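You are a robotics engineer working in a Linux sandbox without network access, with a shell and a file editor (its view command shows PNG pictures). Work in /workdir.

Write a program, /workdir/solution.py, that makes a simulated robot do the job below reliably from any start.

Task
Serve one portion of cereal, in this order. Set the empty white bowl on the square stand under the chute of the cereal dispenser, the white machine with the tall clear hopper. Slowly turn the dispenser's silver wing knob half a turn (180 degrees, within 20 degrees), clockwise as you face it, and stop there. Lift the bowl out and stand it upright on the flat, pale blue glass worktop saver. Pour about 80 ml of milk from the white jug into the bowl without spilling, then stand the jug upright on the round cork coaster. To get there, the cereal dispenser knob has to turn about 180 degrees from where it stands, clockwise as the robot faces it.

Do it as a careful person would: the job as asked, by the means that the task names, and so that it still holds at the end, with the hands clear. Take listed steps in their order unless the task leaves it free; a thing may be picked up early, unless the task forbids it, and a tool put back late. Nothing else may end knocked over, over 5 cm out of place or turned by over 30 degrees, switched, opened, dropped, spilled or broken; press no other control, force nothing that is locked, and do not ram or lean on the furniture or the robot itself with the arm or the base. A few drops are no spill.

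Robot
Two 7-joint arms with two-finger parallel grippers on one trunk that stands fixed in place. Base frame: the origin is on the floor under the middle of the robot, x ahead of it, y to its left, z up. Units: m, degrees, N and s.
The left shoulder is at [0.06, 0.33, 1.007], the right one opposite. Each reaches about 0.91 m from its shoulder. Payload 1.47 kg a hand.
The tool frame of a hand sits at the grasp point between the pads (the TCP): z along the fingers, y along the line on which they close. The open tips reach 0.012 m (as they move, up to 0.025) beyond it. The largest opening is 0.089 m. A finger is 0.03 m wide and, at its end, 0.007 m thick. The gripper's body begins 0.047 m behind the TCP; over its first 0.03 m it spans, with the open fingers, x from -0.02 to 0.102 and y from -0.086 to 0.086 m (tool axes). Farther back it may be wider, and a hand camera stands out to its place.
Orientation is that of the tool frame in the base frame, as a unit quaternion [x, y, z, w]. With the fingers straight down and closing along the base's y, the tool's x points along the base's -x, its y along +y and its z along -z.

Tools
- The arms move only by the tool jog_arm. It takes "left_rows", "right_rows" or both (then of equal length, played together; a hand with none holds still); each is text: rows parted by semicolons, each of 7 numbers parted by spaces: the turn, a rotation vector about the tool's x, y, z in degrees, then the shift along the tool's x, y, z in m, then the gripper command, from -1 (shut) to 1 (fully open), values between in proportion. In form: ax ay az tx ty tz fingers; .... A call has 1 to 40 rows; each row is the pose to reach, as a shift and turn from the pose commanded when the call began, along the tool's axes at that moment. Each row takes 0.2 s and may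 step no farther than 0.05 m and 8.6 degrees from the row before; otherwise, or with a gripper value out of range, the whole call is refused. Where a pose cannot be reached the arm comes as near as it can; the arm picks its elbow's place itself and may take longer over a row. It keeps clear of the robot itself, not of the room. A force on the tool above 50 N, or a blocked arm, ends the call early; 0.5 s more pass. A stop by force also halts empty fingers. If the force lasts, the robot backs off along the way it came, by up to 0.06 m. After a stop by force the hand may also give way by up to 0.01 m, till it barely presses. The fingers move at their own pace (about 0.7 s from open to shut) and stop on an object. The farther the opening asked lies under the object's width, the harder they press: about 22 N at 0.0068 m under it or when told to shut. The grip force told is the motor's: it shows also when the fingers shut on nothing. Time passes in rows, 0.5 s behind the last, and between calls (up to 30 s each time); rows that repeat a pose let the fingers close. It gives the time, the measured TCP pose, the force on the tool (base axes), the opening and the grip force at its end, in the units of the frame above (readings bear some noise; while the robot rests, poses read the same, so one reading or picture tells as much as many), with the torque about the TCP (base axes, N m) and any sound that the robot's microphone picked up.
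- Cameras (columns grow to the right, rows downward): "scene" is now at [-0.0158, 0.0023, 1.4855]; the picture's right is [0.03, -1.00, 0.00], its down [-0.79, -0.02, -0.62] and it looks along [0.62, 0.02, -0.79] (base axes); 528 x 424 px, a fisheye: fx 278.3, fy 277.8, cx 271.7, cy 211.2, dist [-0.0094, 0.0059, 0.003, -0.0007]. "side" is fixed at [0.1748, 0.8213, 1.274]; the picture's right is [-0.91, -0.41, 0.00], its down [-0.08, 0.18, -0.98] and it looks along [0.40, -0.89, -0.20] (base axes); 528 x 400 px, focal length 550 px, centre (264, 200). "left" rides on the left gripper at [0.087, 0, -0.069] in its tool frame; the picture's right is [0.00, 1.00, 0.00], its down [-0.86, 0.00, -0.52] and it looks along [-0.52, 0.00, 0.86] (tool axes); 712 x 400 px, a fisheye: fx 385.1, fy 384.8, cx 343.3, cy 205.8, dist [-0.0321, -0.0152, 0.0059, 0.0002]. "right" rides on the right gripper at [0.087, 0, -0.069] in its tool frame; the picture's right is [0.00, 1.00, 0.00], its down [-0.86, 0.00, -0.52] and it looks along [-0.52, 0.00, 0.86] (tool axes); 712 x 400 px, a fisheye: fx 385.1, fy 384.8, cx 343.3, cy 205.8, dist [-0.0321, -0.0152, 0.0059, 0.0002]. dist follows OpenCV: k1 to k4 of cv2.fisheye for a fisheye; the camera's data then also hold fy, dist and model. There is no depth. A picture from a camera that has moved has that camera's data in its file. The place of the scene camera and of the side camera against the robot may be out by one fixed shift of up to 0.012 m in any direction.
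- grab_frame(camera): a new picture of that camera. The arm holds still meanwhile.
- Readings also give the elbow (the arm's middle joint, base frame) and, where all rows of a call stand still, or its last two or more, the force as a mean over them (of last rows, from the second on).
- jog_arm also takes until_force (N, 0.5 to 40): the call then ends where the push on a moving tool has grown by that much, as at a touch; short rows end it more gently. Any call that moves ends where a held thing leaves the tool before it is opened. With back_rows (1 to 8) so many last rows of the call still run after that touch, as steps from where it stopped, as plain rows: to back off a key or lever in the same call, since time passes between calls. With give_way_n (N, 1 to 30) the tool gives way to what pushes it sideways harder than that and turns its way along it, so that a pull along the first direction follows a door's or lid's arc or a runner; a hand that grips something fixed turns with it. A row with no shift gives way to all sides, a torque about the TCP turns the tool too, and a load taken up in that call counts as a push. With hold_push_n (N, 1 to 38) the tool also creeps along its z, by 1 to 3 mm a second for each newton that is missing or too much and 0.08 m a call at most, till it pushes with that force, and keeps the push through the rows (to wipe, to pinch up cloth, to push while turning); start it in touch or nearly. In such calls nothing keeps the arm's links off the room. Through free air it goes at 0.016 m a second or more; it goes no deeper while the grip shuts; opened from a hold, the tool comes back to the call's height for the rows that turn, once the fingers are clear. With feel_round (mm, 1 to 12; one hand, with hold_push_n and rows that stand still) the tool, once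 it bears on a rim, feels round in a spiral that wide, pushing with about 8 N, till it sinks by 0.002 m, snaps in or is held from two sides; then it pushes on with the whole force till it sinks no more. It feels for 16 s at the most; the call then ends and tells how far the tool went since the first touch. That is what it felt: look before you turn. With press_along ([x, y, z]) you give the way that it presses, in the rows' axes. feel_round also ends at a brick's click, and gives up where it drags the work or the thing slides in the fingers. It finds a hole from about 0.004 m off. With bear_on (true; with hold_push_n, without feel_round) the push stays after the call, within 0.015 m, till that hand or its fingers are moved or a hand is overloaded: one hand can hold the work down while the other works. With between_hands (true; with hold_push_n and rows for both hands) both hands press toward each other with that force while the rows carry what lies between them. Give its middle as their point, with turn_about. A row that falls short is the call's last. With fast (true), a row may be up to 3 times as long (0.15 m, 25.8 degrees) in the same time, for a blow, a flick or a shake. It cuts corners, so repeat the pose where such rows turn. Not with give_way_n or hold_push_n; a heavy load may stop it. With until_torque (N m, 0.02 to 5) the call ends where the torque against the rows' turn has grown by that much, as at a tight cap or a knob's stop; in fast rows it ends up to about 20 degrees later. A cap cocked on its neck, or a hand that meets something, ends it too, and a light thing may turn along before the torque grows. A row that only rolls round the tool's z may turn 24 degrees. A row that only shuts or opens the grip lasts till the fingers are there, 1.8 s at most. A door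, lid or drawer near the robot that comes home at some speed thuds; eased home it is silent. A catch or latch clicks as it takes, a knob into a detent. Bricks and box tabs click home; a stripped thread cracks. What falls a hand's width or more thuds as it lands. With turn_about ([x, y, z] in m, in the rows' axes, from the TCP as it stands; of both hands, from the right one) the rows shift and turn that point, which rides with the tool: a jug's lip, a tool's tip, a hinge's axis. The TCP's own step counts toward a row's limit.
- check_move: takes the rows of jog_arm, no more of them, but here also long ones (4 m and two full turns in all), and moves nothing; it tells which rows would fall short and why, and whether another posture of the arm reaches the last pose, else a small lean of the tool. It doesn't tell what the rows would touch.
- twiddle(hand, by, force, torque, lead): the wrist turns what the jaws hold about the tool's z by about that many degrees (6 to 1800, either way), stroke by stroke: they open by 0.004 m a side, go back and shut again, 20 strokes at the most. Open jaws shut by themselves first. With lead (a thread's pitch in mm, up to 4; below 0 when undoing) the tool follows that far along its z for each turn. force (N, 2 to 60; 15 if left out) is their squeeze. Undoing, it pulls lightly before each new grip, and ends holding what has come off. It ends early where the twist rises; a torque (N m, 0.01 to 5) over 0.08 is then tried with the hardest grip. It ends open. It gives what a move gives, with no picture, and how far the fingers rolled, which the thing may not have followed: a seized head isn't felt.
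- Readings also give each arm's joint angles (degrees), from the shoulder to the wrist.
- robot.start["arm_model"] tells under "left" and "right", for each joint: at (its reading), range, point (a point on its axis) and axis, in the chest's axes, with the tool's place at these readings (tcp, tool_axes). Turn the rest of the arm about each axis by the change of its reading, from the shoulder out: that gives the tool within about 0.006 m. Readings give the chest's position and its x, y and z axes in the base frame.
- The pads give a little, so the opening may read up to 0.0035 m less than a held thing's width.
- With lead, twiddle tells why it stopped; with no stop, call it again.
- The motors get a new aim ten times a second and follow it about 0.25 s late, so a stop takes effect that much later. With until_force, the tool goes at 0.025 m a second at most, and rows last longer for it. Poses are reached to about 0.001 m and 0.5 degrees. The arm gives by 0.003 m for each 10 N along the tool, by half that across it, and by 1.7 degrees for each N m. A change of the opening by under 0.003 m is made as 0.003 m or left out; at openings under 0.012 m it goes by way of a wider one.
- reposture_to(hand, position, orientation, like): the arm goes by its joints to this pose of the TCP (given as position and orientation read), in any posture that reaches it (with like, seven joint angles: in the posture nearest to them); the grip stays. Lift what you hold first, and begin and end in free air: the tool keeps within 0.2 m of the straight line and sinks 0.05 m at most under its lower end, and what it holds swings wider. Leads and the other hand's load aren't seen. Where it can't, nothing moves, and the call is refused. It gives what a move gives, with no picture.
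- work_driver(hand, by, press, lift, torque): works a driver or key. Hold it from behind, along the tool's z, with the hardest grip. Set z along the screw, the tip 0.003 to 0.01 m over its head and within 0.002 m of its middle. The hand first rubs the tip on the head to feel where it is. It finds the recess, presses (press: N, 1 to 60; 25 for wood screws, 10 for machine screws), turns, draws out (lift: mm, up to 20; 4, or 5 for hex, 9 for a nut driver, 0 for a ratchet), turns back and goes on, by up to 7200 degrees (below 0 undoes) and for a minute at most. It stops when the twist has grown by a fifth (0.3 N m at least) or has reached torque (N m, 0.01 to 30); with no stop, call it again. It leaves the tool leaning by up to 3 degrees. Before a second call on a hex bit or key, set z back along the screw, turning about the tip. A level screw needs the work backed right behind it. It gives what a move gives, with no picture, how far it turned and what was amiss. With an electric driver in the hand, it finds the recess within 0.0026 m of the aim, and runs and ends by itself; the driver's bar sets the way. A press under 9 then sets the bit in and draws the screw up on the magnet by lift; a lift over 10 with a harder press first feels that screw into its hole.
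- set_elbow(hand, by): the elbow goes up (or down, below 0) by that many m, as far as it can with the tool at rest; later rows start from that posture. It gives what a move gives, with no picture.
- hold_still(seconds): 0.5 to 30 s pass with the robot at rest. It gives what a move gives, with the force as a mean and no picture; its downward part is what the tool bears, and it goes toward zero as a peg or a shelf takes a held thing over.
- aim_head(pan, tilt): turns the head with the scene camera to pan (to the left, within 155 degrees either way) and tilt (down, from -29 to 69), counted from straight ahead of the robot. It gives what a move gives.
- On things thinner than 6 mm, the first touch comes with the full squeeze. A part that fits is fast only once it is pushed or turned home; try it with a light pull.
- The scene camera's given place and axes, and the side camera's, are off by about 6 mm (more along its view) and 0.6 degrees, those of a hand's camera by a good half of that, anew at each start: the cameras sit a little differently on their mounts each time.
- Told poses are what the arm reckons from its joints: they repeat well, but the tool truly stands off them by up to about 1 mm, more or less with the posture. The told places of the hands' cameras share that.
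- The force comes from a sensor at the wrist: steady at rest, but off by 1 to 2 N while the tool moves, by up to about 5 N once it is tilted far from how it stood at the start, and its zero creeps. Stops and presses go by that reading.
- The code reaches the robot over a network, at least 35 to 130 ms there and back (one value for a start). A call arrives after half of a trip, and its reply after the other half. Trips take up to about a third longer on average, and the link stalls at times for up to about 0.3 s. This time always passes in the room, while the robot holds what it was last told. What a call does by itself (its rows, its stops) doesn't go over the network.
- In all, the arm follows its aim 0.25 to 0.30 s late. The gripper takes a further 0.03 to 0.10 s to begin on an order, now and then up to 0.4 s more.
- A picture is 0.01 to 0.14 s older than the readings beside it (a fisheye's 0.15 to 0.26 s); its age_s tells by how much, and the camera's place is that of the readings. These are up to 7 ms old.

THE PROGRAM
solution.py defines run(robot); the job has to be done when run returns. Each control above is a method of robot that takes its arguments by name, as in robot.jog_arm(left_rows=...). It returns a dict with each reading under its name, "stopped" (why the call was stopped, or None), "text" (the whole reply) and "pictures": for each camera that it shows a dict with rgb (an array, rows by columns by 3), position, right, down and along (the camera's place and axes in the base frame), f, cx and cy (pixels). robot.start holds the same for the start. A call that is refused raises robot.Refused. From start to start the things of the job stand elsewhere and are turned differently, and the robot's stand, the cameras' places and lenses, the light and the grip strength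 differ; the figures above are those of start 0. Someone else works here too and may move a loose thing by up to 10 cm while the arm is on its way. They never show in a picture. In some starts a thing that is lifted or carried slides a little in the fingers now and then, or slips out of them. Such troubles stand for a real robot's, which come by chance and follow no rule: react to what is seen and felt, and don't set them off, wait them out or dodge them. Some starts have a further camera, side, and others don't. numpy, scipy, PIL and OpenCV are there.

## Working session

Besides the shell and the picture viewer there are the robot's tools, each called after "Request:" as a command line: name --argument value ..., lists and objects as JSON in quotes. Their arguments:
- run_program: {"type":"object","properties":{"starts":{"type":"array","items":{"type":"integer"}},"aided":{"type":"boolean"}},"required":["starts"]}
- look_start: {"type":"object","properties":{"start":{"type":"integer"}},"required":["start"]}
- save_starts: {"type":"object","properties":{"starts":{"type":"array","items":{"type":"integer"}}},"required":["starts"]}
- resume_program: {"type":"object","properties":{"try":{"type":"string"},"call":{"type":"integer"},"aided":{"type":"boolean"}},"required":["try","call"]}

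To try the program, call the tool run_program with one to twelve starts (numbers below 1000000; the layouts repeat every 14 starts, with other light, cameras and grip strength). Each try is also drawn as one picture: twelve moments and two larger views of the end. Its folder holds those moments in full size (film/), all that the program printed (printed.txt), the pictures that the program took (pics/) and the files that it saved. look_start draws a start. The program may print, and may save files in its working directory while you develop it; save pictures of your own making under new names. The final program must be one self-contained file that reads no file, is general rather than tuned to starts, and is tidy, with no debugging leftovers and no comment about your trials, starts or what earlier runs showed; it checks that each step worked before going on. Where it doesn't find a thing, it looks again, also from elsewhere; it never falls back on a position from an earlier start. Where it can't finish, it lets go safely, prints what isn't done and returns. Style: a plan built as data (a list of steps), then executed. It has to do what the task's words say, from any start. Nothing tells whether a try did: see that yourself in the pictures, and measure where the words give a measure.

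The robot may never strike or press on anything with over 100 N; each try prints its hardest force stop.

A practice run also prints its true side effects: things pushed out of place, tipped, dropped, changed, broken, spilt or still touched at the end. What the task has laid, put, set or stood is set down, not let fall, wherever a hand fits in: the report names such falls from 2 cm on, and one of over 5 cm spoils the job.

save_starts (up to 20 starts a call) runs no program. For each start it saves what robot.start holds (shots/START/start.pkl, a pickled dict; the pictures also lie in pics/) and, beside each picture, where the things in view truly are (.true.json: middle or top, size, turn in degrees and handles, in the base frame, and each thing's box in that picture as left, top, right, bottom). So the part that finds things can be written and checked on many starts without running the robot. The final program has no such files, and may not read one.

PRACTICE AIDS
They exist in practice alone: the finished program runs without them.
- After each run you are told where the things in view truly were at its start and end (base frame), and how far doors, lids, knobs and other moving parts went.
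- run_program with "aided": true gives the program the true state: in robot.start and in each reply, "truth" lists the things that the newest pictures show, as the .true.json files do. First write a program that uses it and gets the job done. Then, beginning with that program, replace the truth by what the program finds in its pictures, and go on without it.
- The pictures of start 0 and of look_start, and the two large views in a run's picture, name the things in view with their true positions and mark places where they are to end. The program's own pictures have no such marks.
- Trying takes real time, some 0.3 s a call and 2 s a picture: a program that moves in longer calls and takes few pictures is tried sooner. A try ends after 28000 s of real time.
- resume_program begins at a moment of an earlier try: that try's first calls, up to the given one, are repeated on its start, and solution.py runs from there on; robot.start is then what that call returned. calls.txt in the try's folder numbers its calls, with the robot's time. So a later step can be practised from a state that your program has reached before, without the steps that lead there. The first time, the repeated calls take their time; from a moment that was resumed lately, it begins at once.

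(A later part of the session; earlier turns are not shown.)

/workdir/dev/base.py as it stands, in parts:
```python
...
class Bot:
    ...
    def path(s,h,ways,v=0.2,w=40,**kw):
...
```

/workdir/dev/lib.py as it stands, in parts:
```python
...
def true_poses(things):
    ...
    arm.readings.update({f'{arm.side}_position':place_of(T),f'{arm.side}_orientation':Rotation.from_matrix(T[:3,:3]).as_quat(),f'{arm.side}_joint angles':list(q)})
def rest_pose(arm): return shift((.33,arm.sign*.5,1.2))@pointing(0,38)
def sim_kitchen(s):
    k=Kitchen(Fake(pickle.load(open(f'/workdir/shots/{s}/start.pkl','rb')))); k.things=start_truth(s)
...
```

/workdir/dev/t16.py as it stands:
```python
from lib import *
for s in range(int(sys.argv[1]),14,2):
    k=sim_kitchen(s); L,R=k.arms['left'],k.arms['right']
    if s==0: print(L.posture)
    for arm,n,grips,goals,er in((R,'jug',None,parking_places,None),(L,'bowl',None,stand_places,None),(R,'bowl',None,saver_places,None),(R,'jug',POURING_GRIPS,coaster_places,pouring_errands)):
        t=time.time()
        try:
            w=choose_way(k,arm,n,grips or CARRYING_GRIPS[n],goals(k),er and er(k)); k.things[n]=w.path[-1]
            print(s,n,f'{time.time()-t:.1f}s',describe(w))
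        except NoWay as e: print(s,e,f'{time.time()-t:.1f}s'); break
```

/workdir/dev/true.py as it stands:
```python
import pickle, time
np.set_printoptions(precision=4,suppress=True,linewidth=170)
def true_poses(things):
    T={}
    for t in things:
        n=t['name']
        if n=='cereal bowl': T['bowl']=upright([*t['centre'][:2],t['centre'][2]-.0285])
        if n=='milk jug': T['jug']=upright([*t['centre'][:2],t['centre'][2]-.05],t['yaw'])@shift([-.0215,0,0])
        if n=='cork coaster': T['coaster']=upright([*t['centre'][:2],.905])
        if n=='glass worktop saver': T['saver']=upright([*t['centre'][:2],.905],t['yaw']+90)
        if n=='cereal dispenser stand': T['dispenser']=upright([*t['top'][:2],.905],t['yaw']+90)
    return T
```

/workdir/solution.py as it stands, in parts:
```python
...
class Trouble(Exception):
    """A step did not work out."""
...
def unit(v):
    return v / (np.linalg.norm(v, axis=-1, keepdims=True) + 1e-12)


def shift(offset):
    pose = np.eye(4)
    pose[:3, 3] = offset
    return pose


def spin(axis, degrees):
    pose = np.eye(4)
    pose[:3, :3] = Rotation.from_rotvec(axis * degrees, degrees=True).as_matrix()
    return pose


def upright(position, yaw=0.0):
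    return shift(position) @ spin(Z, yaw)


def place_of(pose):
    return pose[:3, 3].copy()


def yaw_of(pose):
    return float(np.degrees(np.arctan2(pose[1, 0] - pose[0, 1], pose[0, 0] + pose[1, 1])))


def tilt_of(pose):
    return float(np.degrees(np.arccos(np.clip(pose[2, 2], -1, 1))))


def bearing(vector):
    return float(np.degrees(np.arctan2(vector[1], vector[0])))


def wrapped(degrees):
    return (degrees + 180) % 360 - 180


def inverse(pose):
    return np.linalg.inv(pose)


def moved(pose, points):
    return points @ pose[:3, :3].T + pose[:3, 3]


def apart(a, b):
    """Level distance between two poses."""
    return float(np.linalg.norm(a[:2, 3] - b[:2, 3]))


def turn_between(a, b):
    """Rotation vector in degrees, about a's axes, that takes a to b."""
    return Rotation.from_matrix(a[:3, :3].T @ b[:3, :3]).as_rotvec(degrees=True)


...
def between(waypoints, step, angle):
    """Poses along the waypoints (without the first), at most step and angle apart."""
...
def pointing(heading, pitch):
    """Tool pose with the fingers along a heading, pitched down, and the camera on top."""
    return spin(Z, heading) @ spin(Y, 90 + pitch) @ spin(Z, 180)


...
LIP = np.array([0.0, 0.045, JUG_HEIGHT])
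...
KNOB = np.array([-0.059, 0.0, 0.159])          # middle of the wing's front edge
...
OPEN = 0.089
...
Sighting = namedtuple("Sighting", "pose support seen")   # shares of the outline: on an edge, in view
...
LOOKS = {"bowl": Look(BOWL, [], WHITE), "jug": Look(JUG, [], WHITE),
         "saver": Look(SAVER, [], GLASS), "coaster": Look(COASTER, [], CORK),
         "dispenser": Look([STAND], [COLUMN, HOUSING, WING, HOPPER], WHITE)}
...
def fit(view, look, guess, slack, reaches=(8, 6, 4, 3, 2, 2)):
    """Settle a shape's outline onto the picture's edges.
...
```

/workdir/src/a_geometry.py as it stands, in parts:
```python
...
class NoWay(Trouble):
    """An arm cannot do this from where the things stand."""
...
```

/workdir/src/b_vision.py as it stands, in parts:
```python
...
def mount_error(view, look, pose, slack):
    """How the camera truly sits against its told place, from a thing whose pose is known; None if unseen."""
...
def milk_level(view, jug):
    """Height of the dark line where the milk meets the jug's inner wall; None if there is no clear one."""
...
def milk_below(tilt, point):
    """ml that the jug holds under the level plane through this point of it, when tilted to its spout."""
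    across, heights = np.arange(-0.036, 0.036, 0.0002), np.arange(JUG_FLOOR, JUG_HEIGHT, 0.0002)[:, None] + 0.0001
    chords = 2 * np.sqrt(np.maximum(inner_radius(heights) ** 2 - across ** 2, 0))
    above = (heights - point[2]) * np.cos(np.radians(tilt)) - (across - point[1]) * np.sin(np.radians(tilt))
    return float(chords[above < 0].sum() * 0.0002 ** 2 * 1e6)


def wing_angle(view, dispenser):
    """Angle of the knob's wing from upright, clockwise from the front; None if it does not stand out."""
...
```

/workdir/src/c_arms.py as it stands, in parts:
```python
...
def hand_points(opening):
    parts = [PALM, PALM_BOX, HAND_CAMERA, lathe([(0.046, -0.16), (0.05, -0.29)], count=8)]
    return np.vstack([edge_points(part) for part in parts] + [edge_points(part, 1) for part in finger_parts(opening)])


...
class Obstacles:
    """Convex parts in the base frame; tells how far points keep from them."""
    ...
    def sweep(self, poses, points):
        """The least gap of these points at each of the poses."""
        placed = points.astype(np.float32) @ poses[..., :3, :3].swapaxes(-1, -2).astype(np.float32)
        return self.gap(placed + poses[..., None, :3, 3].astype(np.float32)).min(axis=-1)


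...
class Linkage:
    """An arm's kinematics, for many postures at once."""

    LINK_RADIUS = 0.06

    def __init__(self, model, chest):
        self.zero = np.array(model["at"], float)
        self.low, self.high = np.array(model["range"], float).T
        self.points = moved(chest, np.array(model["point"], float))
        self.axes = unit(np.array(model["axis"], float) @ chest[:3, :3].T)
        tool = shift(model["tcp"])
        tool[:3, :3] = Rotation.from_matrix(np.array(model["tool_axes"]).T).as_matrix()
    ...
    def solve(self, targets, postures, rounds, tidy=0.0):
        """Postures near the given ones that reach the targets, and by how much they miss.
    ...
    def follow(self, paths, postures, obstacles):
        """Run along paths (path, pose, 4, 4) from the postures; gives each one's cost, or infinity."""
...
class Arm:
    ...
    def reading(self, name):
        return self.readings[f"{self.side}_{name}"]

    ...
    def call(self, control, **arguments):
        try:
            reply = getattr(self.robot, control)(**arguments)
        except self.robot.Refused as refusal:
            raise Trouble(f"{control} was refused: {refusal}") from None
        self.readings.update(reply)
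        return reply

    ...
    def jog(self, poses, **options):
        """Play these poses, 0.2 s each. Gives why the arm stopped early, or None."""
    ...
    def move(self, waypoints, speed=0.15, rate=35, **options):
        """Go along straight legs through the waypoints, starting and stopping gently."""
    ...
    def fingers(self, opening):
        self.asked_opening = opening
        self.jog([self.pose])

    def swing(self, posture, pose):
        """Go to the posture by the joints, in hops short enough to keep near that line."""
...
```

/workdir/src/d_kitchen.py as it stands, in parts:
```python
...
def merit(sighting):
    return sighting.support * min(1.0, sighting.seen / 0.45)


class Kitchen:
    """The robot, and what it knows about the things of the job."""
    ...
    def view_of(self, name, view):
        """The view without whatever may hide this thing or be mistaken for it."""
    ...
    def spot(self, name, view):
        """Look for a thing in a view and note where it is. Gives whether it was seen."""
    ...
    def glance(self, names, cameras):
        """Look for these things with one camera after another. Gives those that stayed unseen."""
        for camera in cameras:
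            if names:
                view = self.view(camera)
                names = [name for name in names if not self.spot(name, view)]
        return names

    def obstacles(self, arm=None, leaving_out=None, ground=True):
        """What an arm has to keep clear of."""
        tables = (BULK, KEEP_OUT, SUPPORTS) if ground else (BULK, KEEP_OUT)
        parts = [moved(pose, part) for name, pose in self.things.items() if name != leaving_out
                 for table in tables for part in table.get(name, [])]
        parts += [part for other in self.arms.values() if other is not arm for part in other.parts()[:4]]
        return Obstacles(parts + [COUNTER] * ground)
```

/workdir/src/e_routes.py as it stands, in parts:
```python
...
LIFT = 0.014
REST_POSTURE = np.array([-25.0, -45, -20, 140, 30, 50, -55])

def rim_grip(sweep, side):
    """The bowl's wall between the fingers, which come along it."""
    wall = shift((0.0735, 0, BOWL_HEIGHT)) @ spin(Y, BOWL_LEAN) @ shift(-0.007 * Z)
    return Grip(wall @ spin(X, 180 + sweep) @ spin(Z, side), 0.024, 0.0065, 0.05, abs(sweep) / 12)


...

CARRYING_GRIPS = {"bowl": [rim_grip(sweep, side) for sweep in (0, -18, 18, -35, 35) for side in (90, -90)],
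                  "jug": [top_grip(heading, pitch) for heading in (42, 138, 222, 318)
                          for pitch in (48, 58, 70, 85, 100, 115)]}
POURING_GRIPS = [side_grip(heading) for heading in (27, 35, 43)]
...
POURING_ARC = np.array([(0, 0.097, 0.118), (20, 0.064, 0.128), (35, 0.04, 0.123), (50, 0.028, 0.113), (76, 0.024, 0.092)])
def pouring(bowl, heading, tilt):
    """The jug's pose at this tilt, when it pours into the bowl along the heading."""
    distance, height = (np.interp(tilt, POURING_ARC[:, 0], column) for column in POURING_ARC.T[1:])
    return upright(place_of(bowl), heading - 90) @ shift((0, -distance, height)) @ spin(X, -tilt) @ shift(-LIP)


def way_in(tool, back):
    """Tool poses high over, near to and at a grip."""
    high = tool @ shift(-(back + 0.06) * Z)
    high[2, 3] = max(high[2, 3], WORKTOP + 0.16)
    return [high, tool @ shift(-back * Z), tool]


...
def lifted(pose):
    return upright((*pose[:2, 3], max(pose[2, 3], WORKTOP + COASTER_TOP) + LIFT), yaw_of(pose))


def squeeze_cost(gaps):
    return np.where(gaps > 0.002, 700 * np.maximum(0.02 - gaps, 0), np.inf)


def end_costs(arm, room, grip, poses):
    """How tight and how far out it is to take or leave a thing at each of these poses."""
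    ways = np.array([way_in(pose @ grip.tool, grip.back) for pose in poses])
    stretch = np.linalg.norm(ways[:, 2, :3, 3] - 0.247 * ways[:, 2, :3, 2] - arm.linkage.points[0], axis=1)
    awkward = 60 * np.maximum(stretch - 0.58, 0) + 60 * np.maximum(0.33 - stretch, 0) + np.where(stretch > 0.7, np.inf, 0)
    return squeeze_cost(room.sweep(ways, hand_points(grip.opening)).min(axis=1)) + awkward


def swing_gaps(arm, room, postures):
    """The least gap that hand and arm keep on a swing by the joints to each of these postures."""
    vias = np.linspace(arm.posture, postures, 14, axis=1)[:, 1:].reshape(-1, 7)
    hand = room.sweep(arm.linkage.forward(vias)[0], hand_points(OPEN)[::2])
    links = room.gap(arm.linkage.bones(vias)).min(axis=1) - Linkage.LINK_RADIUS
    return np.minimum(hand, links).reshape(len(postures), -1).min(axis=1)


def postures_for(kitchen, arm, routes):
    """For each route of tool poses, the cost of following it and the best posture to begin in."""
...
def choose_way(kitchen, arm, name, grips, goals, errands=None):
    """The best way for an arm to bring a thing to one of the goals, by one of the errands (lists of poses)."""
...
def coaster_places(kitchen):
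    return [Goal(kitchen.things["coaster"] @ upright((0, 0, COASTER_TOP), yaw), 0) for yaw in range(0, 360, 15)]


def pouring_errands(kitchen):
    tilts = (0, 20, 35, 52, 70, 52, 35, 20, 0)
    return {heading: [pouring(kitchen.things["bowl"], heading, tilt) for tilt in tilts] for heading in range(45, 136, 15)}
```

View /workdir/dev/t.png

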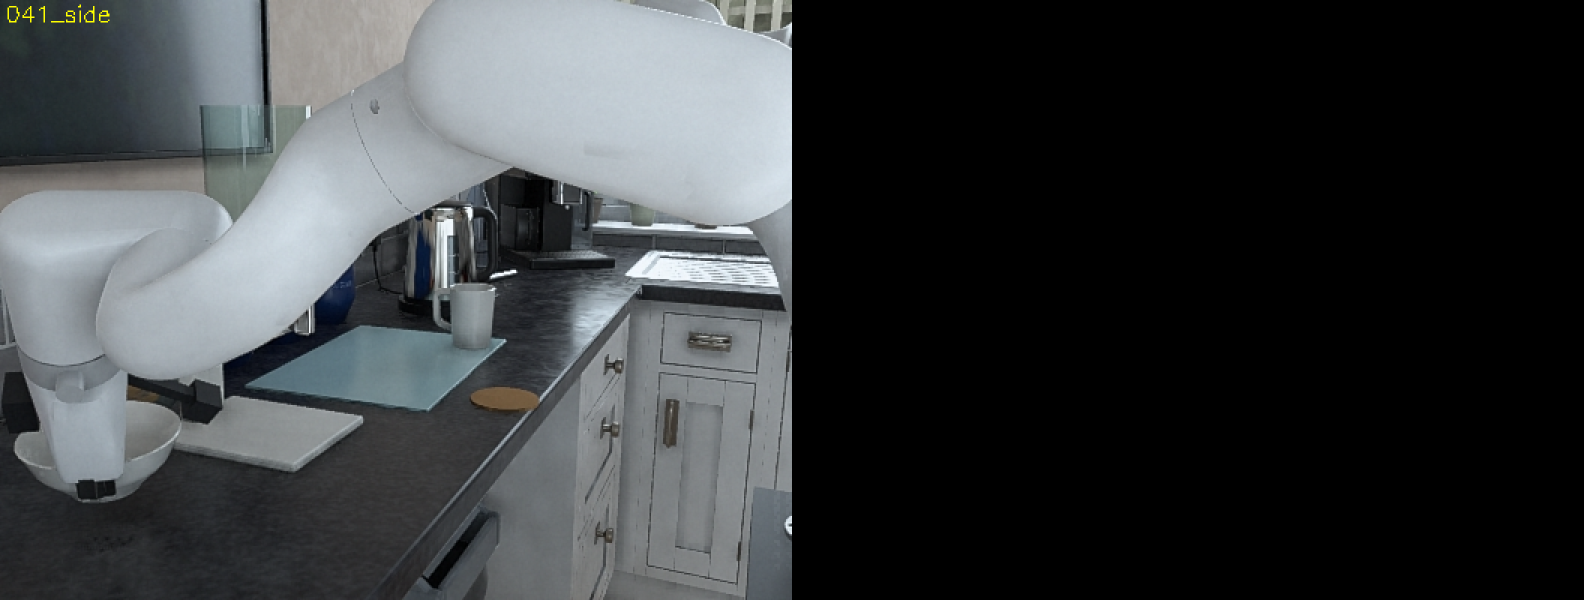

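```bash
cd /workdir && python3 - <<'E'
s=open('src/e_routes.py').read()
s=s.replace("0.024, 0.0065, 0.05, abs(sweep) / 12)","0.023, 0.0065, 0.05, abs(sweep) / 20)")
s=s.replace("for sweep in (0, -18, 18, -35, 35)","for sweep in (0, -20, 20, -36, 36, -48, 48)")
s=s.replace('''    return squeeze_cost(room.sweep(ways, hand_points(grip.opening)).min(axis=1)) + awkward''','''    camera_low = 5 * np.maximum(-ways[:, 2, 2, 0], 0)
    return squeeze_cost(room.sweep(ways, hand_points(grip.opening)).min(axis=1)) + awkward + camera_low''')
s=s.replace("REST_POSTURE = np.array([-25.0, -45, -20, 140, 30, 50, -55])","REST_POSTURE = np.array([-30.0, -44, -15, 131, 23, 60, -51])")
open('src/e_routes.py','w').write(s)
s=open('src/c_arms.py').read()
s=s.replace("LINK_RADIUS = 0.06","LINK_RADIUS = 0.07")
open('src/c_arms.py','w').write(s)
s=open('dev/lib.py').read()
s=s.replace("def rest_pose(arm): return shift((.33,arm.sign*.5,1.2))@pointing(0,38)\n","")
open('dev/lib.py','w').write(s)
E
cat > src/f_steps.py <<'E'


# ---------------------------------------------------------------- handling things

def rest_pose(arm):
    return shift((0.36, 0.55 * arm.sign, 1.2)) @ pointing(0, 45)


def retire(kitchen, arm):
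    """Bring an empty hand to its rest beside the work place, by way of free air."""
    room = kitchen.obstacles(arm)
    for _ in range(8):
        if np.linalg.norm(place_of(arm.pose) - place_of(rest_pose(arm))) < 0.01:
            return
        posture = arm.linkage.solve(rest_pose(arm)[None], REST_POSTURE[None], 15)[0]
        if swing_gaps(arm, room, posture)[0] > 0.025:
            arm.swing(posture[0], rest_pose(arm))
            return
        directions = unit(np.array([Z - 0.5 * X, -X + 0.5 * Z, -arm.pose[:3, 2], Z + arm.sign * Y, Z]))
        steps = np.array([[shift(way * length) @ arm.pose for length in (0, 0.015, 0.03, 0.06)] for way in directions])
        merits = np.minimum(room.sweep(steps[:, 1:], hand_points(arm.asked_opening)), 0.05).sum(axis=1)
        reached = arm.linkage.follow(steps, np.tile(arm.posture, (len(steps), 1)), Obstacles([]))
        arm.move([steps[np.argmax(merits - 0.001 * np.minimum(reached, 500)), -1]], speed=0.1)
    raise Trouble(f"the {arm.side} arm found no way back to its rest")


def survey(kitchen):
    """See where all things stand, with the scene camera, and from elsewhere if one is missing."""
    names = [name for name in THINGS if name not in [arm.load for arm in kitchen.arms.values()]]
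    missing = kitchen.glance(names, ["scene", *kitchen.arms])
    for arm in kitchen.arms.values():
        for y, heading in ((0.3, -20), (0.12, 0)):
            if missing and not arm.load:
                pose = shift((0.42, y * arm.sign, 1.22)) @ pointing(heading * arm.sign, 32)
                arm.move([pose])
                missing = kitchen.glance(missing, [arm.side])
                arm.move([rest_pose(arm)])
    for name in missing:
        kitchen.things.pop(name, None)
    missing = kitchen.glance(missing, ["scene", *kitchen.arms])
    if missing:
        raise Trouble("cannot find the " + " and the ".join(missing))


def has_moved(name, before, now, distance=0.015):
    return apart(before, now) > distance or YAW_SLACK[name] and abs(wrapped(yaw_of(now) - yaw_of(before))) > 8


def close_in(kitchen, arm, name, way):
    """From high over the grip to the grip itself, looking on the way. Gives False if things have moved."""
    planned = dict(kitchen.things)
    for stop in (1, 2):
        if name in kitchen.glance([name, "dispenser"], [arm.side]):
            raise Trouble(f"the {name} is no longer where it was")
        if any(has_moved(other, planned[other], kitchen.things[other]) for other in (name, "dispenser")):
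            arm.move([way_in(way.path[0] @ way.grip.tool, way.grip.back)[0]], speed=0.1)
            return False
        thing = kitchen.things[name]
        if name == "bowl":
            thing = kitchen.things[name] = thing @ spin(Z, yaw_of(way.path[0]) - yaw_of(thing))
        target = way_in(thing @ way.grip.tool, way.grip.back)[stop]
        if stop == 1:
            arm.move([target], speed=0.1)
        else:
            arm.move([target @ shift(-(way.grip.back - 0.005) * Z), target], speed=0.025, until_force=6)
    return True


def check_hold(kitchen, arm):
    """Make sure that the load is still in the fingers, and see how it sits there."""
    name, view = arm.load, kitchen.view(arm.side)
    if not holds(arm):
        raise Trouble(f"the {name} slipped out of the fingers")
    expected = kitchen.things[name] = arm.pose @ inverse(arm.grip.tool)
    own_view = kitchen.view_of(name, view)
    sightings = [fit(own_view, LOOKS[name], expected, np.array([0.002, 0.002, 0.002, 2.5, 2.5, YAW_SLACK[name] / 4]) * wide)
                 for wide in (1, 3)]
    sighting = sightings[merit(sightings[1]) > merit(sightings[0]) + 0.1]
    if merit(sighting) > 0.5:
        arm.grip = arm.grip._replace(tool=inverse(sighting.pose) @ arm.pose)
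        kitchen.things[name] = sighting.pose
    return view


def holds(arm):
    return arm.load and -0.5 * arm.grip.width < arm.opening - arm.grip.width < 0.008


def bring(arm, poses, **pace):
    """Move the load through these poses."""
    arm.move([pose @ arm.grip.tool for pose in poses], **pace)


def take(kitchen, arm, name, grips, goals, errands=lambda kitchen: None):
    """Pick a thing up with a grip that suits the whole way to its goal."""
    for _ in range(4):
        way = choose_way(kitchen, arm, name, grips, goals(kitchen), errands(kitchen))
        arm.fingers(way.grip.opening)
        arm.swing(way.posture, way_in(way.path[0] @ way.grip.tool, way.grip.back)[0])
        if close_in(kitchen, arm, name, way):
            break
    else:
        raise Trouble(f"the {name} does not stay in one place")
    arm.load, arm.grip = name, way.grip
    arm.fingers(0)
    if not holds(arm):
        raise Trouble(f"the fingers missed the {name}")
    bring(arm, [lifted(kitchen.things[name])], speed=0.04, rate=10)


def set_down(kitchen, arm, goal):
    """Lower the load upright until it is felt to stand, then let go and draw back."""
    name, grip = arm.load, arm.grip
    if not arm.jog(between([arm.pose, shift(-0.012 * Z) @ goal @ grip.tool], 0.003, 2), until_force=2.2):
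        raise Trouble(f"felt nothing under the {name}")
    standing = arm.pose @ inverse(grip.tool)
    if not holds(arm) or standing[2, 3] > goal[2, 3] + 0.008:
        raise Trouble(f"the {name} did not come down on its place")
    kitchen.things[name], kitchen.doubt[name] = upright((*standing[:2, 3], goal[2, 3]), yaw_of(standing)), 0.004
    let_go(arm)


def let_go(arm):
    arm.fingers(arm.grip.opening)
    arm.load = None
    high, near, _ = way_in(arm.pose, arm.grip.back)
    arm.move([near], speed=0.05)
    arm.move([high], speed=0.1)


def put(kitchen, arm, support, goals):
    """Carry the load to one of the goals on the support, watching both on the way."""
    name = arm.load
    for _ in range(4):
        kitchen.spot(support, check_hold(kitchen, arm))
        kitchen.glance([other for other in THINGS if other != name], ["scene"])
        way, planned = choose_way(kitchen, arm, name, None, goals(kitchen)), kitchen.things[support]
        bring(arm, way.path[2:-2], speed=0.1, rate=28)
        if not kitchen.spot(support, check_hold(kitchen, arm)):
            kitchen.glance([support], ["scene"])
        if not has_moved(support, planned, kitchen.things[support]):
            break
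    else:
        raise Trouble(f"the {support} does not stay in one place")
    over, goal = kitchen.things[support] @ inverse(planned) @ way.path[-2:]
    bring(arm, [way.path[-3], over], speed=0.06, rate=20)
    check_hold(kitchen, arm)
    bring(arm, [shift(0.008 * Z) @ goal], speed=0.04, rate=10)
    set_down(kitchen, arm, goal)


def free_hand(kitchen, arm):
    """After a mishap: stand the load where it is, if it is still held, and draw the hand back."""
    if holds(arm):
        place = kitchen.standing(arm.pose @ inverse(arm.grip.tool))
        arm.jog(between([arm.pose, lifted(place) @ arm.grip.tool, shift(-0.02 * Z) @ place @ arm.grip.tool], 0.004, 3),
                until_force=3)
    if arm.load:
        kitchen.things[arm.load] = kitchen.standing(arm.pose @ inverse(arm.grip.tool))
        kitchen.doubt[arm.load] = 0.02
        let_go(arm)
    elif arm.asked_opening == 0 or kitchen.obstacles(arm).sweep(arm.pose, hand_points(arm.asked_opening)) < 0.015:
        arm.fingers(arm.asked_opening or KNOB_OPENING)
        arm.move([arm.pose @ shift(-0.06 * Z)], speed=0.05)
    retire(kitchen, arm)


# ---------------------------------------------------------------- the steps

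KNOB_OPENING, WING_WIDTH = 0.036, 0.012
POURING_LAG = 2.5                # degrees past the geometric tilt at which the milk stops running


def get_ready(kitchen):
    """Rest the arms, and true up the hand cameras on the fingers and the scene camera on the saver."""
    kitchen.call("aim_head", **HEAD)
    for arm in kitchen.arms.values():
        retire(kitchen, arm)
        arm.fingers(OPEN)
        for lean in (0, 10, 20):
            arm.move([rest_pose(arm) @ spin(Y, -lean)])
            kitchen.mount_errors[arm.side] = np.eye(4)
            error = mount_error(kitchen.view(arm.side), FINGERS, arm.pose, (0.0025, 0.0025, 0.004, 0.25, 0.25, 0.25))
            if error is not None:
                kitchen.mount_errors[arm.side] = error
                break
    survey(kitchen)
    scene, rough = kitchen.view("scene"), kitchen.things["saver"]
    if not kitchen.glance(["saver"], ["right", "left"]):
        told, saver = scene.camera @ inverse(kitchen.mount_errors["scene"]), kitchen.things["saver"]
        scene.camera = saver @ inverse(rough) @ scene.camera
        error = mount_error(kitchen.view_of("saver", scene), LOOKS["saver"], saver, (0.006, 0.006, 0.009, 0.5, 0.5, 0.5))
        kitchen.mount_errors["scene"] = inverse(told) @ scene.camera @ (np.eye(4) if error is None else error)
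        for name in THINGS[1:]:
            kitchen.things[name] = saver @ inverse(rough) @ kitchen.things[name]


def carry(kitchen, side, name, support, goals):
    arm = kitchen.arms[side]
    if arm.load != name:
        take(kitchen, arm, name, CARRYING_GRIPS[name], goals)
    put(kitchen, arm, support, goals)
    retire(kitchen, arm)


def knob_route(dispenser, wing, turn):
    """Tool poses high before, near to and on the wing, through the turn, and back."""
    on = dispenser @ shift(KNOB - 0.009 * X) @ pointing(0, 0)
    high = shift(0.045 * Z) @ on @ shift(-0.13 * Z) @ spin(Y, -12)
    turning = [on @ spin(Z, wing + share * turn) for share in (0, 0.25, 0.5, 0.75, 1)]
    return [high, turning[0] @ shift(-0.06 * Z), *turning, turning[-1] @ shift(-0.08 * Z)]


def turn_knob(kitchen, side, degrees):
    arm = kitchen.arms[side]
    route = knob_route(kitchen.things["dispenser"], 0, degrees - kitchen.turned)
    if kitchen.obstacles(arm, leaving_out="dispenser").sweep(np.array(route), hand_points(KNOB_OPENING)).min() < 0.005:
        raise NoWay("there is no room to turn the knob")
    costs, postures = postures_for(kitchen, arm, np.array([route]))
    if not np.isfinite(costs[0]):
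        raise NoWay(f"the {side} arm cannot turn the knob")
    arm.fingers(KNOB_OPENING)
    arm.swing(postures[0], route[0])
    wings = []
    for stop in (1, 2):
        view = kitchen.view(side)
        for name in ("dispenser", "bowl"):
            kitchen.spot(name, view)
        wings.append(wing_angle(view, kitchen.things["dispenser"]))
        if wings[-1] is None or abs(wrapped(2 * (wings[-1] - wings[0]))) > 16:
            raise Trouble("cannot make out how the knob stands")
        if not bowl_on_stand(kitchen):
            raise Trouble("the bowl is not under the chute")
        route = knob_route(kitchen.things["dispenser"], wings[-1], degrees - kitchen.turned)
        if stop == 1:
            arm.move([route[1] @ spin(Z, -wings[-1])], speed=0.1)
    arm.move([route[1]])
    arm.move([route[2]], speed=0.025, until_force=6)
    arm.fingers(0)
    while kitchen.turned < degrees - 3:
        if abs(arm.opening - WING_WIDTH) > 0.004:
            raise Trouble("the fingers do not hold the knob's wing")
        before, stroke = arm.pose, min(90, degrees - kitchen.turned)
        stopped = arm.jog(between([before, before @ spin(Z, stroke)], 1, 3), until_torque=1.0)
        kitchen.turned += turn_between(before, arm.pose)[2]
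        if stopped:
            raise Trouble("the knob sticks")
    arm.call("hold_still", seconds=1)
    arm.fingers(KNOB_OPENING)
    arm.move([arm.pose @ shift(-0.08 * Z)], speed=0.06)
    retire(kitchen, arm)


def measure_milk(kitchen, arm):
    """ml in the upright jug, from two pictures that agree."""
    levels = []
    for _ in range(5):
        arm.call("hold_still", seconds=0.5)
        view = check_hold(kitchen, arm)
        level = milk_level(kitchen.view_of("jug", view), kitchen.things["jug"])
        if level is not None:
            if levels and abs(level - levels[-1]) < 0.0012:
                return milk_below(0, (level + levels[-1]) / 2 * Z)
            levels.append(level)
    raise Trouble("cannot see how much milk is in the jug")


def tilt_that_leaves(volume):
    tilts = np.arange(80, 19, -2.0)
    return float(np.interp(volume, [milk_below(tilt, LIP - 0.0035 * Y) for tilt in tilts], tilts))


def tip_jug(kitchen, arm, heading, first_drop, last_drop):
    """Tilt the jug over the bowl, slowly while the milk runs, and right it again. Gives the tilt it reached."""
    bowl = kitchen.things["bowl"]
    arc = [tilt for tilt in POURING_ARC[1:, 0] if tilt < first_drop - 10] + [first_drop - 6]
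    try:
        bring(arm, [pouring(bowl, heading, tilt) for tilt in arc], speed=0.08, rate=18)
        kitchen.spot("bowl", check_hold(kitchen, arm))
        if has_moved("bowl", bowl, kitchen.things["bowl"]):
            raise Trouble("the bowl has moved")
        bring(arm, [pouring(bowl, heading, tilt) for tilt in np.linspace(arc[-1], last_drop - 4, 4)], speed=0.04, rate=5)
        check_hold(kitchen, arm)
        bring(arm, [pouring(bowl, heading, last_drop)], speed=0.04, rate=5)
        arm.call("hold_still", seconds=1.5)
        check_hold(kitchen, arm)
        return tilt_of(kitchen.things["jug"])
    finally:
        if holds(arm):
            tilt = tilt_of(arm.pose @ inverse(arm.grip.tool))
            bring(arm, [pouring(bowl, heading, back) for back in POURING_ARC[::-1, 0] if back < tilt + 0.01], speed=0.08, rate=18)


def pour(kitchen, side, volume):
    arm = kitchen.arms[side]
    if arm.load != "jug":
        take(kitchen, arm, "jug", POURING_GRIPS, coaster_places, pouring_errands)
    kitchen.spot("bowl", check_hold(kitchen, arm))
    heading = choose_way(kitchen, arm, "jug", None, coaster_places(kitchen), pouring_errands(kitchen)).errand
    bring(arm, [pouring(kitchen.things["bowl"], heading, 0)], speed=0.08, rate=25)
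    kitchen.milk.append(measure_milk(kitchen, arm))
    lag = POURING_LAG
    for _ in range(3):
        if milk_poured(kitchen) > volume - 7:
            return
        if kitchen.glance(["bowl"], [side, "scene"]) or not bowl_on_saver(kitchen):
            raise Trouble("the bowl is not on the saver")
        first, last = (tilt_that_leaves(left) + lag for left in (kitchen.milk[-1], kitchen.milk[0] - volume + 1))
        reached = tip_jug(kitchen, arm, heading, first, last)
        kitchen.milk.append(measure_milk(kitchen, arm))
        lag = np.clip(reached - tilt_that_leaves(kitchen.milk[-1]), 0, 7)


# ---------------------------------------------------------------- what has to hold after them

def stands_on(kitchen, name, support, half_sizes):
    """Whether a thing stands free and upright within this far of its support's middle."""
    if name in [arm.load for arm in kitchen.arms.values()]:
        return False
    own = inverse(kitchen.things[support]) @ kitchen.things[name]
    return tilt_of(own) < 6 and np.all(np.abs(own[:2, 3]) < half_sizes)


def knob_is_clear(kitchen):
    return apart(kitchen.things["jug"], kitchen.things["dispenser"] @ shift(-0.15 * X)) > 0.3


def jug_is_handy(kitchen):
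    return knob_is_clear(kitchen) and -28 < yaw_of(kitchen.things["jug"]) < 18


def bowl_on_stand(kitchen):
    return stands_on(kitchen, "bowl", "dispenser", (0.018, 0.016))


def cereal_served(kitchen):
    return abs(kitchen.turned - TURN) < 10


def bowl_on_saver(kitchen):
    return stands_on(kitchen, "bowl", "saver", (0.085, 0.145))


def milk_poured(kitchen):
    return kitchen.milk[0] - kitchen.milk[-1] if kitchen.milk else 0.0


def milk_served(kitchen):
    return milk_poured(kitchen) > MILK - 10


def jug_on_coaster(kitchen):
    return stands_on(kitchen, "jug", "coaster", (0.014, 0.014))


# ---------------------------------------------------------------- the plan

TURN, MILK = 180, 80

# needs: results of earlier steps that have to hold still when this one begins.
Step = namedtuple("Step", "title action arguments result needs")

PLAN = [
    Step("move the jug out of the way of the knob", carry, ("right", "jug", "saver", parking_places), jug_is_handy, ()),
    Step("set the bowl on the stand", carry, ("left", "bowl", "dispenser", stand_places), bowl_on_stand, ()),
    Step("turn the knob half a turn", turn_knob, ("left", TURN), cereal_served, (bowl_on_stand,)),
    Step("stand the bowl on the saver", carry, ("right", "bowl", "saver", saver_places), bowl_on_saver, ()),
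    Step("pour the milk", pour, ("right", MILK), milk_served, (bowl_on_saver,)),
    Step("stand the jug on the coaster", carry, ("right", "jug", "coaster", coaster_places), jug_on_coaster, (bowl_on_saver,)),
]
TRIES = 5


def clear_hands(kitchen):
    for arm in kitchen.arms.values():
        try:
            free_hand(kitchen, arm)
        except Trouble as trouble:
            print(f"clearing the {arm.side} hand: {trouble}")


def carry_out(kitchen, step):
    """Work at a step until its result holds. Gives whether it does."""
    for attempt in range(TRIES + 1):
        try:
            if not any(arm.load for arm in kitchen.arms.values()):
                survey(kitchen)
            if step.result(kitchen):
                return True
            if attempt == TRIES:
                break
            for earlier in PLAN:
                if earlier.result in step.needs and not earlier.result(kitchen):
                    clear_hands(kitchen)
                    if not carry_out(kitchen, earlier):
                        return False
            step.action(kitchen, *step.arguments)
        except Trouble as trouble:
            print(f"{step.title}: {trouble}")
            clear_hands(kitchen)
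    return False


def run(robot):
    kitchen = Kitchen(robot)
    get_ready(kitchen)
    for number, step in enumerate(PLAN):
        if not carry_out(kitchen, step):
            clear_hands(kitchen)
            print("not done:", "; ".join(step.title for step in PLAN[number:]))
            return
    print(f"done: knob turned by {kitchen.turned:.0f} degrees, {milk_poured(kitchen):.0f} ml of milk poured")
E
cat > dev/log.py <<'E'


# ---- dev logging
import traceback
_log=open('log.txt','w'); _K=[]; _T={}; _data=[]
def L(*a): print(f"[{_K[0].arms['left'].readings['clock']:.0f}]" if _K else '',*a,file=_log,flush=True)
def _e(name,pose):
    if name not in _T: return ''
    d=(pose-_T[name])[:3,3]*1000
    return f"err({d[0]:.0f},{d[1]:.0f},{d[2]:.0f}"+(f",{wrapped(yaw_of(pose)-yaw_of(_T[name])):.0f}d)" if YAW_SLACK[name] else ')')
def _wrap(owner,name,after):
    f=owner[name] if isinstance(owner,dict) else getattr(owner,name)
    def g(*a,**k):
        r=f(*a,**k); after(r,*a,**k); return r
    owner.__setitem__(name,g) if isinstance(owner,dict) else setattr(owner,name,g)
_wrap(Kitchen,'__init__',lambda r,k,robot:_K.append(k))
_N=[0]; _tilt={}
def _call(r,arm,control,**k):
    _N[0]+=1
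    if 'truth' in r and control=='grab_frame':
        _T.update(true_poses(r['truth'])); _tilt.update({t['name'].split()[-1]:t.get('tilt') for t in r['truth']})
    if control in('jog_arm','reposture_to'):
        L(f"   #{_N[0]} {control[:3]} {arm.side[0]}",np.round(arm.reading('position'),3).tolist(),'q',np.round(arm.posture).astype(int).tolist(),'F',arm.reading('wrist_force'),'w',arm.opening,(r['stopped'] or '')[:90],r.get('sound') or '')
_wrap(Arm,'call',_call)
def _view(r,k,camera):
    r.tag=f"#{_N[0]} {camera}"
_wrap(Kitchen,'view',_view)
_last=[None]
def _fit(r,view,look,guess,slack): _last.append(r)
_wrap(globals(),'fit',_fit)
def _spot(r,k,name,view):
    b=max([x for x in _last if x] or [Sighting(0,0,0)],key=merit); n=len(_last); _last.clear()
    L(f" {view.tag} spot {name} {r} sup{b.support:.2f} seen{b.seen:.2f} n{n}",_e(name,k.things[name]) if name in k.things else '',np.round(place_of(k.things[name]),3).tolist() if name in k.things else '')
_wrap(Kitchen,'spot',_spot)
def _hold(r,k,arm):
    P=k.things[arm.load]; L(f" {r.tag} hold {arm.load}",[f"{b.support:.2f}/{b.seen:.2f}" for b in _last[-2:]],_e(arm.load,P),f"tilt {tilt_of(P):.1f} true {_tilt.get(arm.load)} grip",np.round(place_of(arm.grip.tool)*1000).tolist()); _last.clear()
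_wrap(globals(),'check_hold',_hold)
def describe(w):
    G=w.grip.tool; a,b=w.path[0]@G,w.path[-1]@G
    f=lambda T:f"({bearing(T[:3,2]):.0f},{np.degrees(-np.arcsin(T[2,2])):.0f},{'up' if T[2,0]>.2 else 'dn' if T[2,0]<-.2 else 'lv'})"
    return f"c{w.cost:.0f} g{w.grip.cost:.1f} e{w.errand} {f(a)}>{f(b)} yaw{yaw_of(w.path[-1]):.0f} q{w.posture.round().astype(int).tolist()}"
_wrap(globals(),'choose_way',lambda r,k,arm,name,*a:L('WAY',arm.side,name,describe(r)))
for _n in('milk_level','wing_angle','measure_milk','tip_jug','cereal_share'): _wrap(globals(),_n,lambda r,*a,_n=_n:L(_n.upper(),r,a[2:] if _n=='tip_jug' else ''))
_wrap(globals(),'mount_error',lambda r,*a:L('MOUNT',None if r is None else (place_of(r)*1000).round(1),f"{_last[-1].support:.2f}"))
_wrap(globals(),'carry_out',lambda r,k,step:L('STEP',step.title,r))
_print=print
def print(*a,**k):
    _print(*a,**k)
    if 'file' not in k: L('PRINT',*a)
E
cat > dev/build.sh <<'E'
#!/bin/bash
cd /workdir; if [ "$1" = final ]; then cat src/*.py > solution.py; else cat src/*.py dev/true.py dev/log.py $@ > solution.py; fi; python3 -m py_compile solution.py; wc -l solution.py
E
chmod +x dev/build.sh; dev/build.sh; export OPENBLAS_NUM_THREADS=1; python3 dev/t16.py 1 2>&1 | cut -c1-110 | head -20
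```

```text
1513 solution.py
1 jug 1.0s c7 g0.0 eNone (59,70,up)>(-53,70,up) yaw-11 q[25, 2, 5, 98, 11, 63, -33]
1 bowl 0.7s c21 g2.4 eNone (-52,37,up)>(-52,37,up) yaw60 q[-30, 16, -21, 95, 57, 89, -79]
1 bowl 1.1s c25 g2.4 eNone (-8,37,up)>(-26,37,up) yaw-138 q[46, 8, -2, 108, -62, 45, 125]
1 jug 3.1s c20 g0.0 e90 (24,15,up)>(80,15,up) yaw45 q[5, -25, -41, 143, 82, 46, -121]
3 jug 1.0s c5 g1.0 eNone (87,58,up)>(31,58,up) yaw-11 q[23, 7, 7, 97, 29, 61, -68]
3 bowl 0.7s c22 g2.4 eNone (-32,37,up)>(-52,37,up) yaw60 q[-24, 8, -14, 106, 62, 61, -65]
3 bowl 1.2s c25 g2.4 eNone (-8,37,up)>(-26,37,up) yaw-138 q[46, 8, -2, 108, -62, 45, 125]
3 jug 3.4s c20 g0.0 e90 (24,15,up)>(65,15,up) yaw30 q[5, -25, -41, 143, 82, 46, -121]
5 jug 1.3s c21 g1.0 eNone (37,58,up)>(-89,58,up) yaw49 q[18, -9, 16, 118, 6, 39, -7]
5 bowl 1.0s c24 g2.4 eNone (-32,37,up)>(-52,37,up) yaw60 q[-7, 6, -12, 110, 64, 45, -57]
5 bowl 1.2s c25 g2.4 eNone (-8,37,up)>(-26,37,up) yaw-138 q[49, 2, -10, 115, -64, 40, 124]
5 the right arm has no clear way with the jug 0.0s
7 jug 1.0s c9 g1.0 eNone (53,58,up)>(-53,58,up) yaw-11 q[-20, 3, 53, 106, 12, 43, -27]
7 bowl 1.2s c24 g2.4 eNone (-32,37,up)>(-42,37,up) yaw70 q[-12, 11, -37, 103, 64, 72, -70]
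7 bowl 1.9s c28 g2.4 eNone (58,37,up)>(50,37,up) yaw162 q[29, 11, -3, 105, 62, 29, -113]
7 jug 2.9s c17 g0.0 e90 (24,15,up)>(50,15,up) yaw15 q[-2, -12, -33, 136, 91, 51, -123]
9 jug 1.0s c7 g0.0 eNone (54,70,up)>(-53,70,up) yaw-11 q[24, -8, 4, 109, 11, 61, -30]
9 bowl 0.9s c21 g2.4 eNone (-52,37,up)>(-52,37,up) yaw60 q[-17, -6, -6, 121, 59, 63, -69]
9 bowl 1.2s c25 g2.4 eNone (-8,37,up)>(-26,37,up) yaw-138 q[49, 2, -10, 115, -64, 40, 124]
9 jug 3.1s c19 g0.0 e90 (24,15,up)>(65,15,up) yaw30 q[-10, -13, -36, 136, 83, 60, -122]
```

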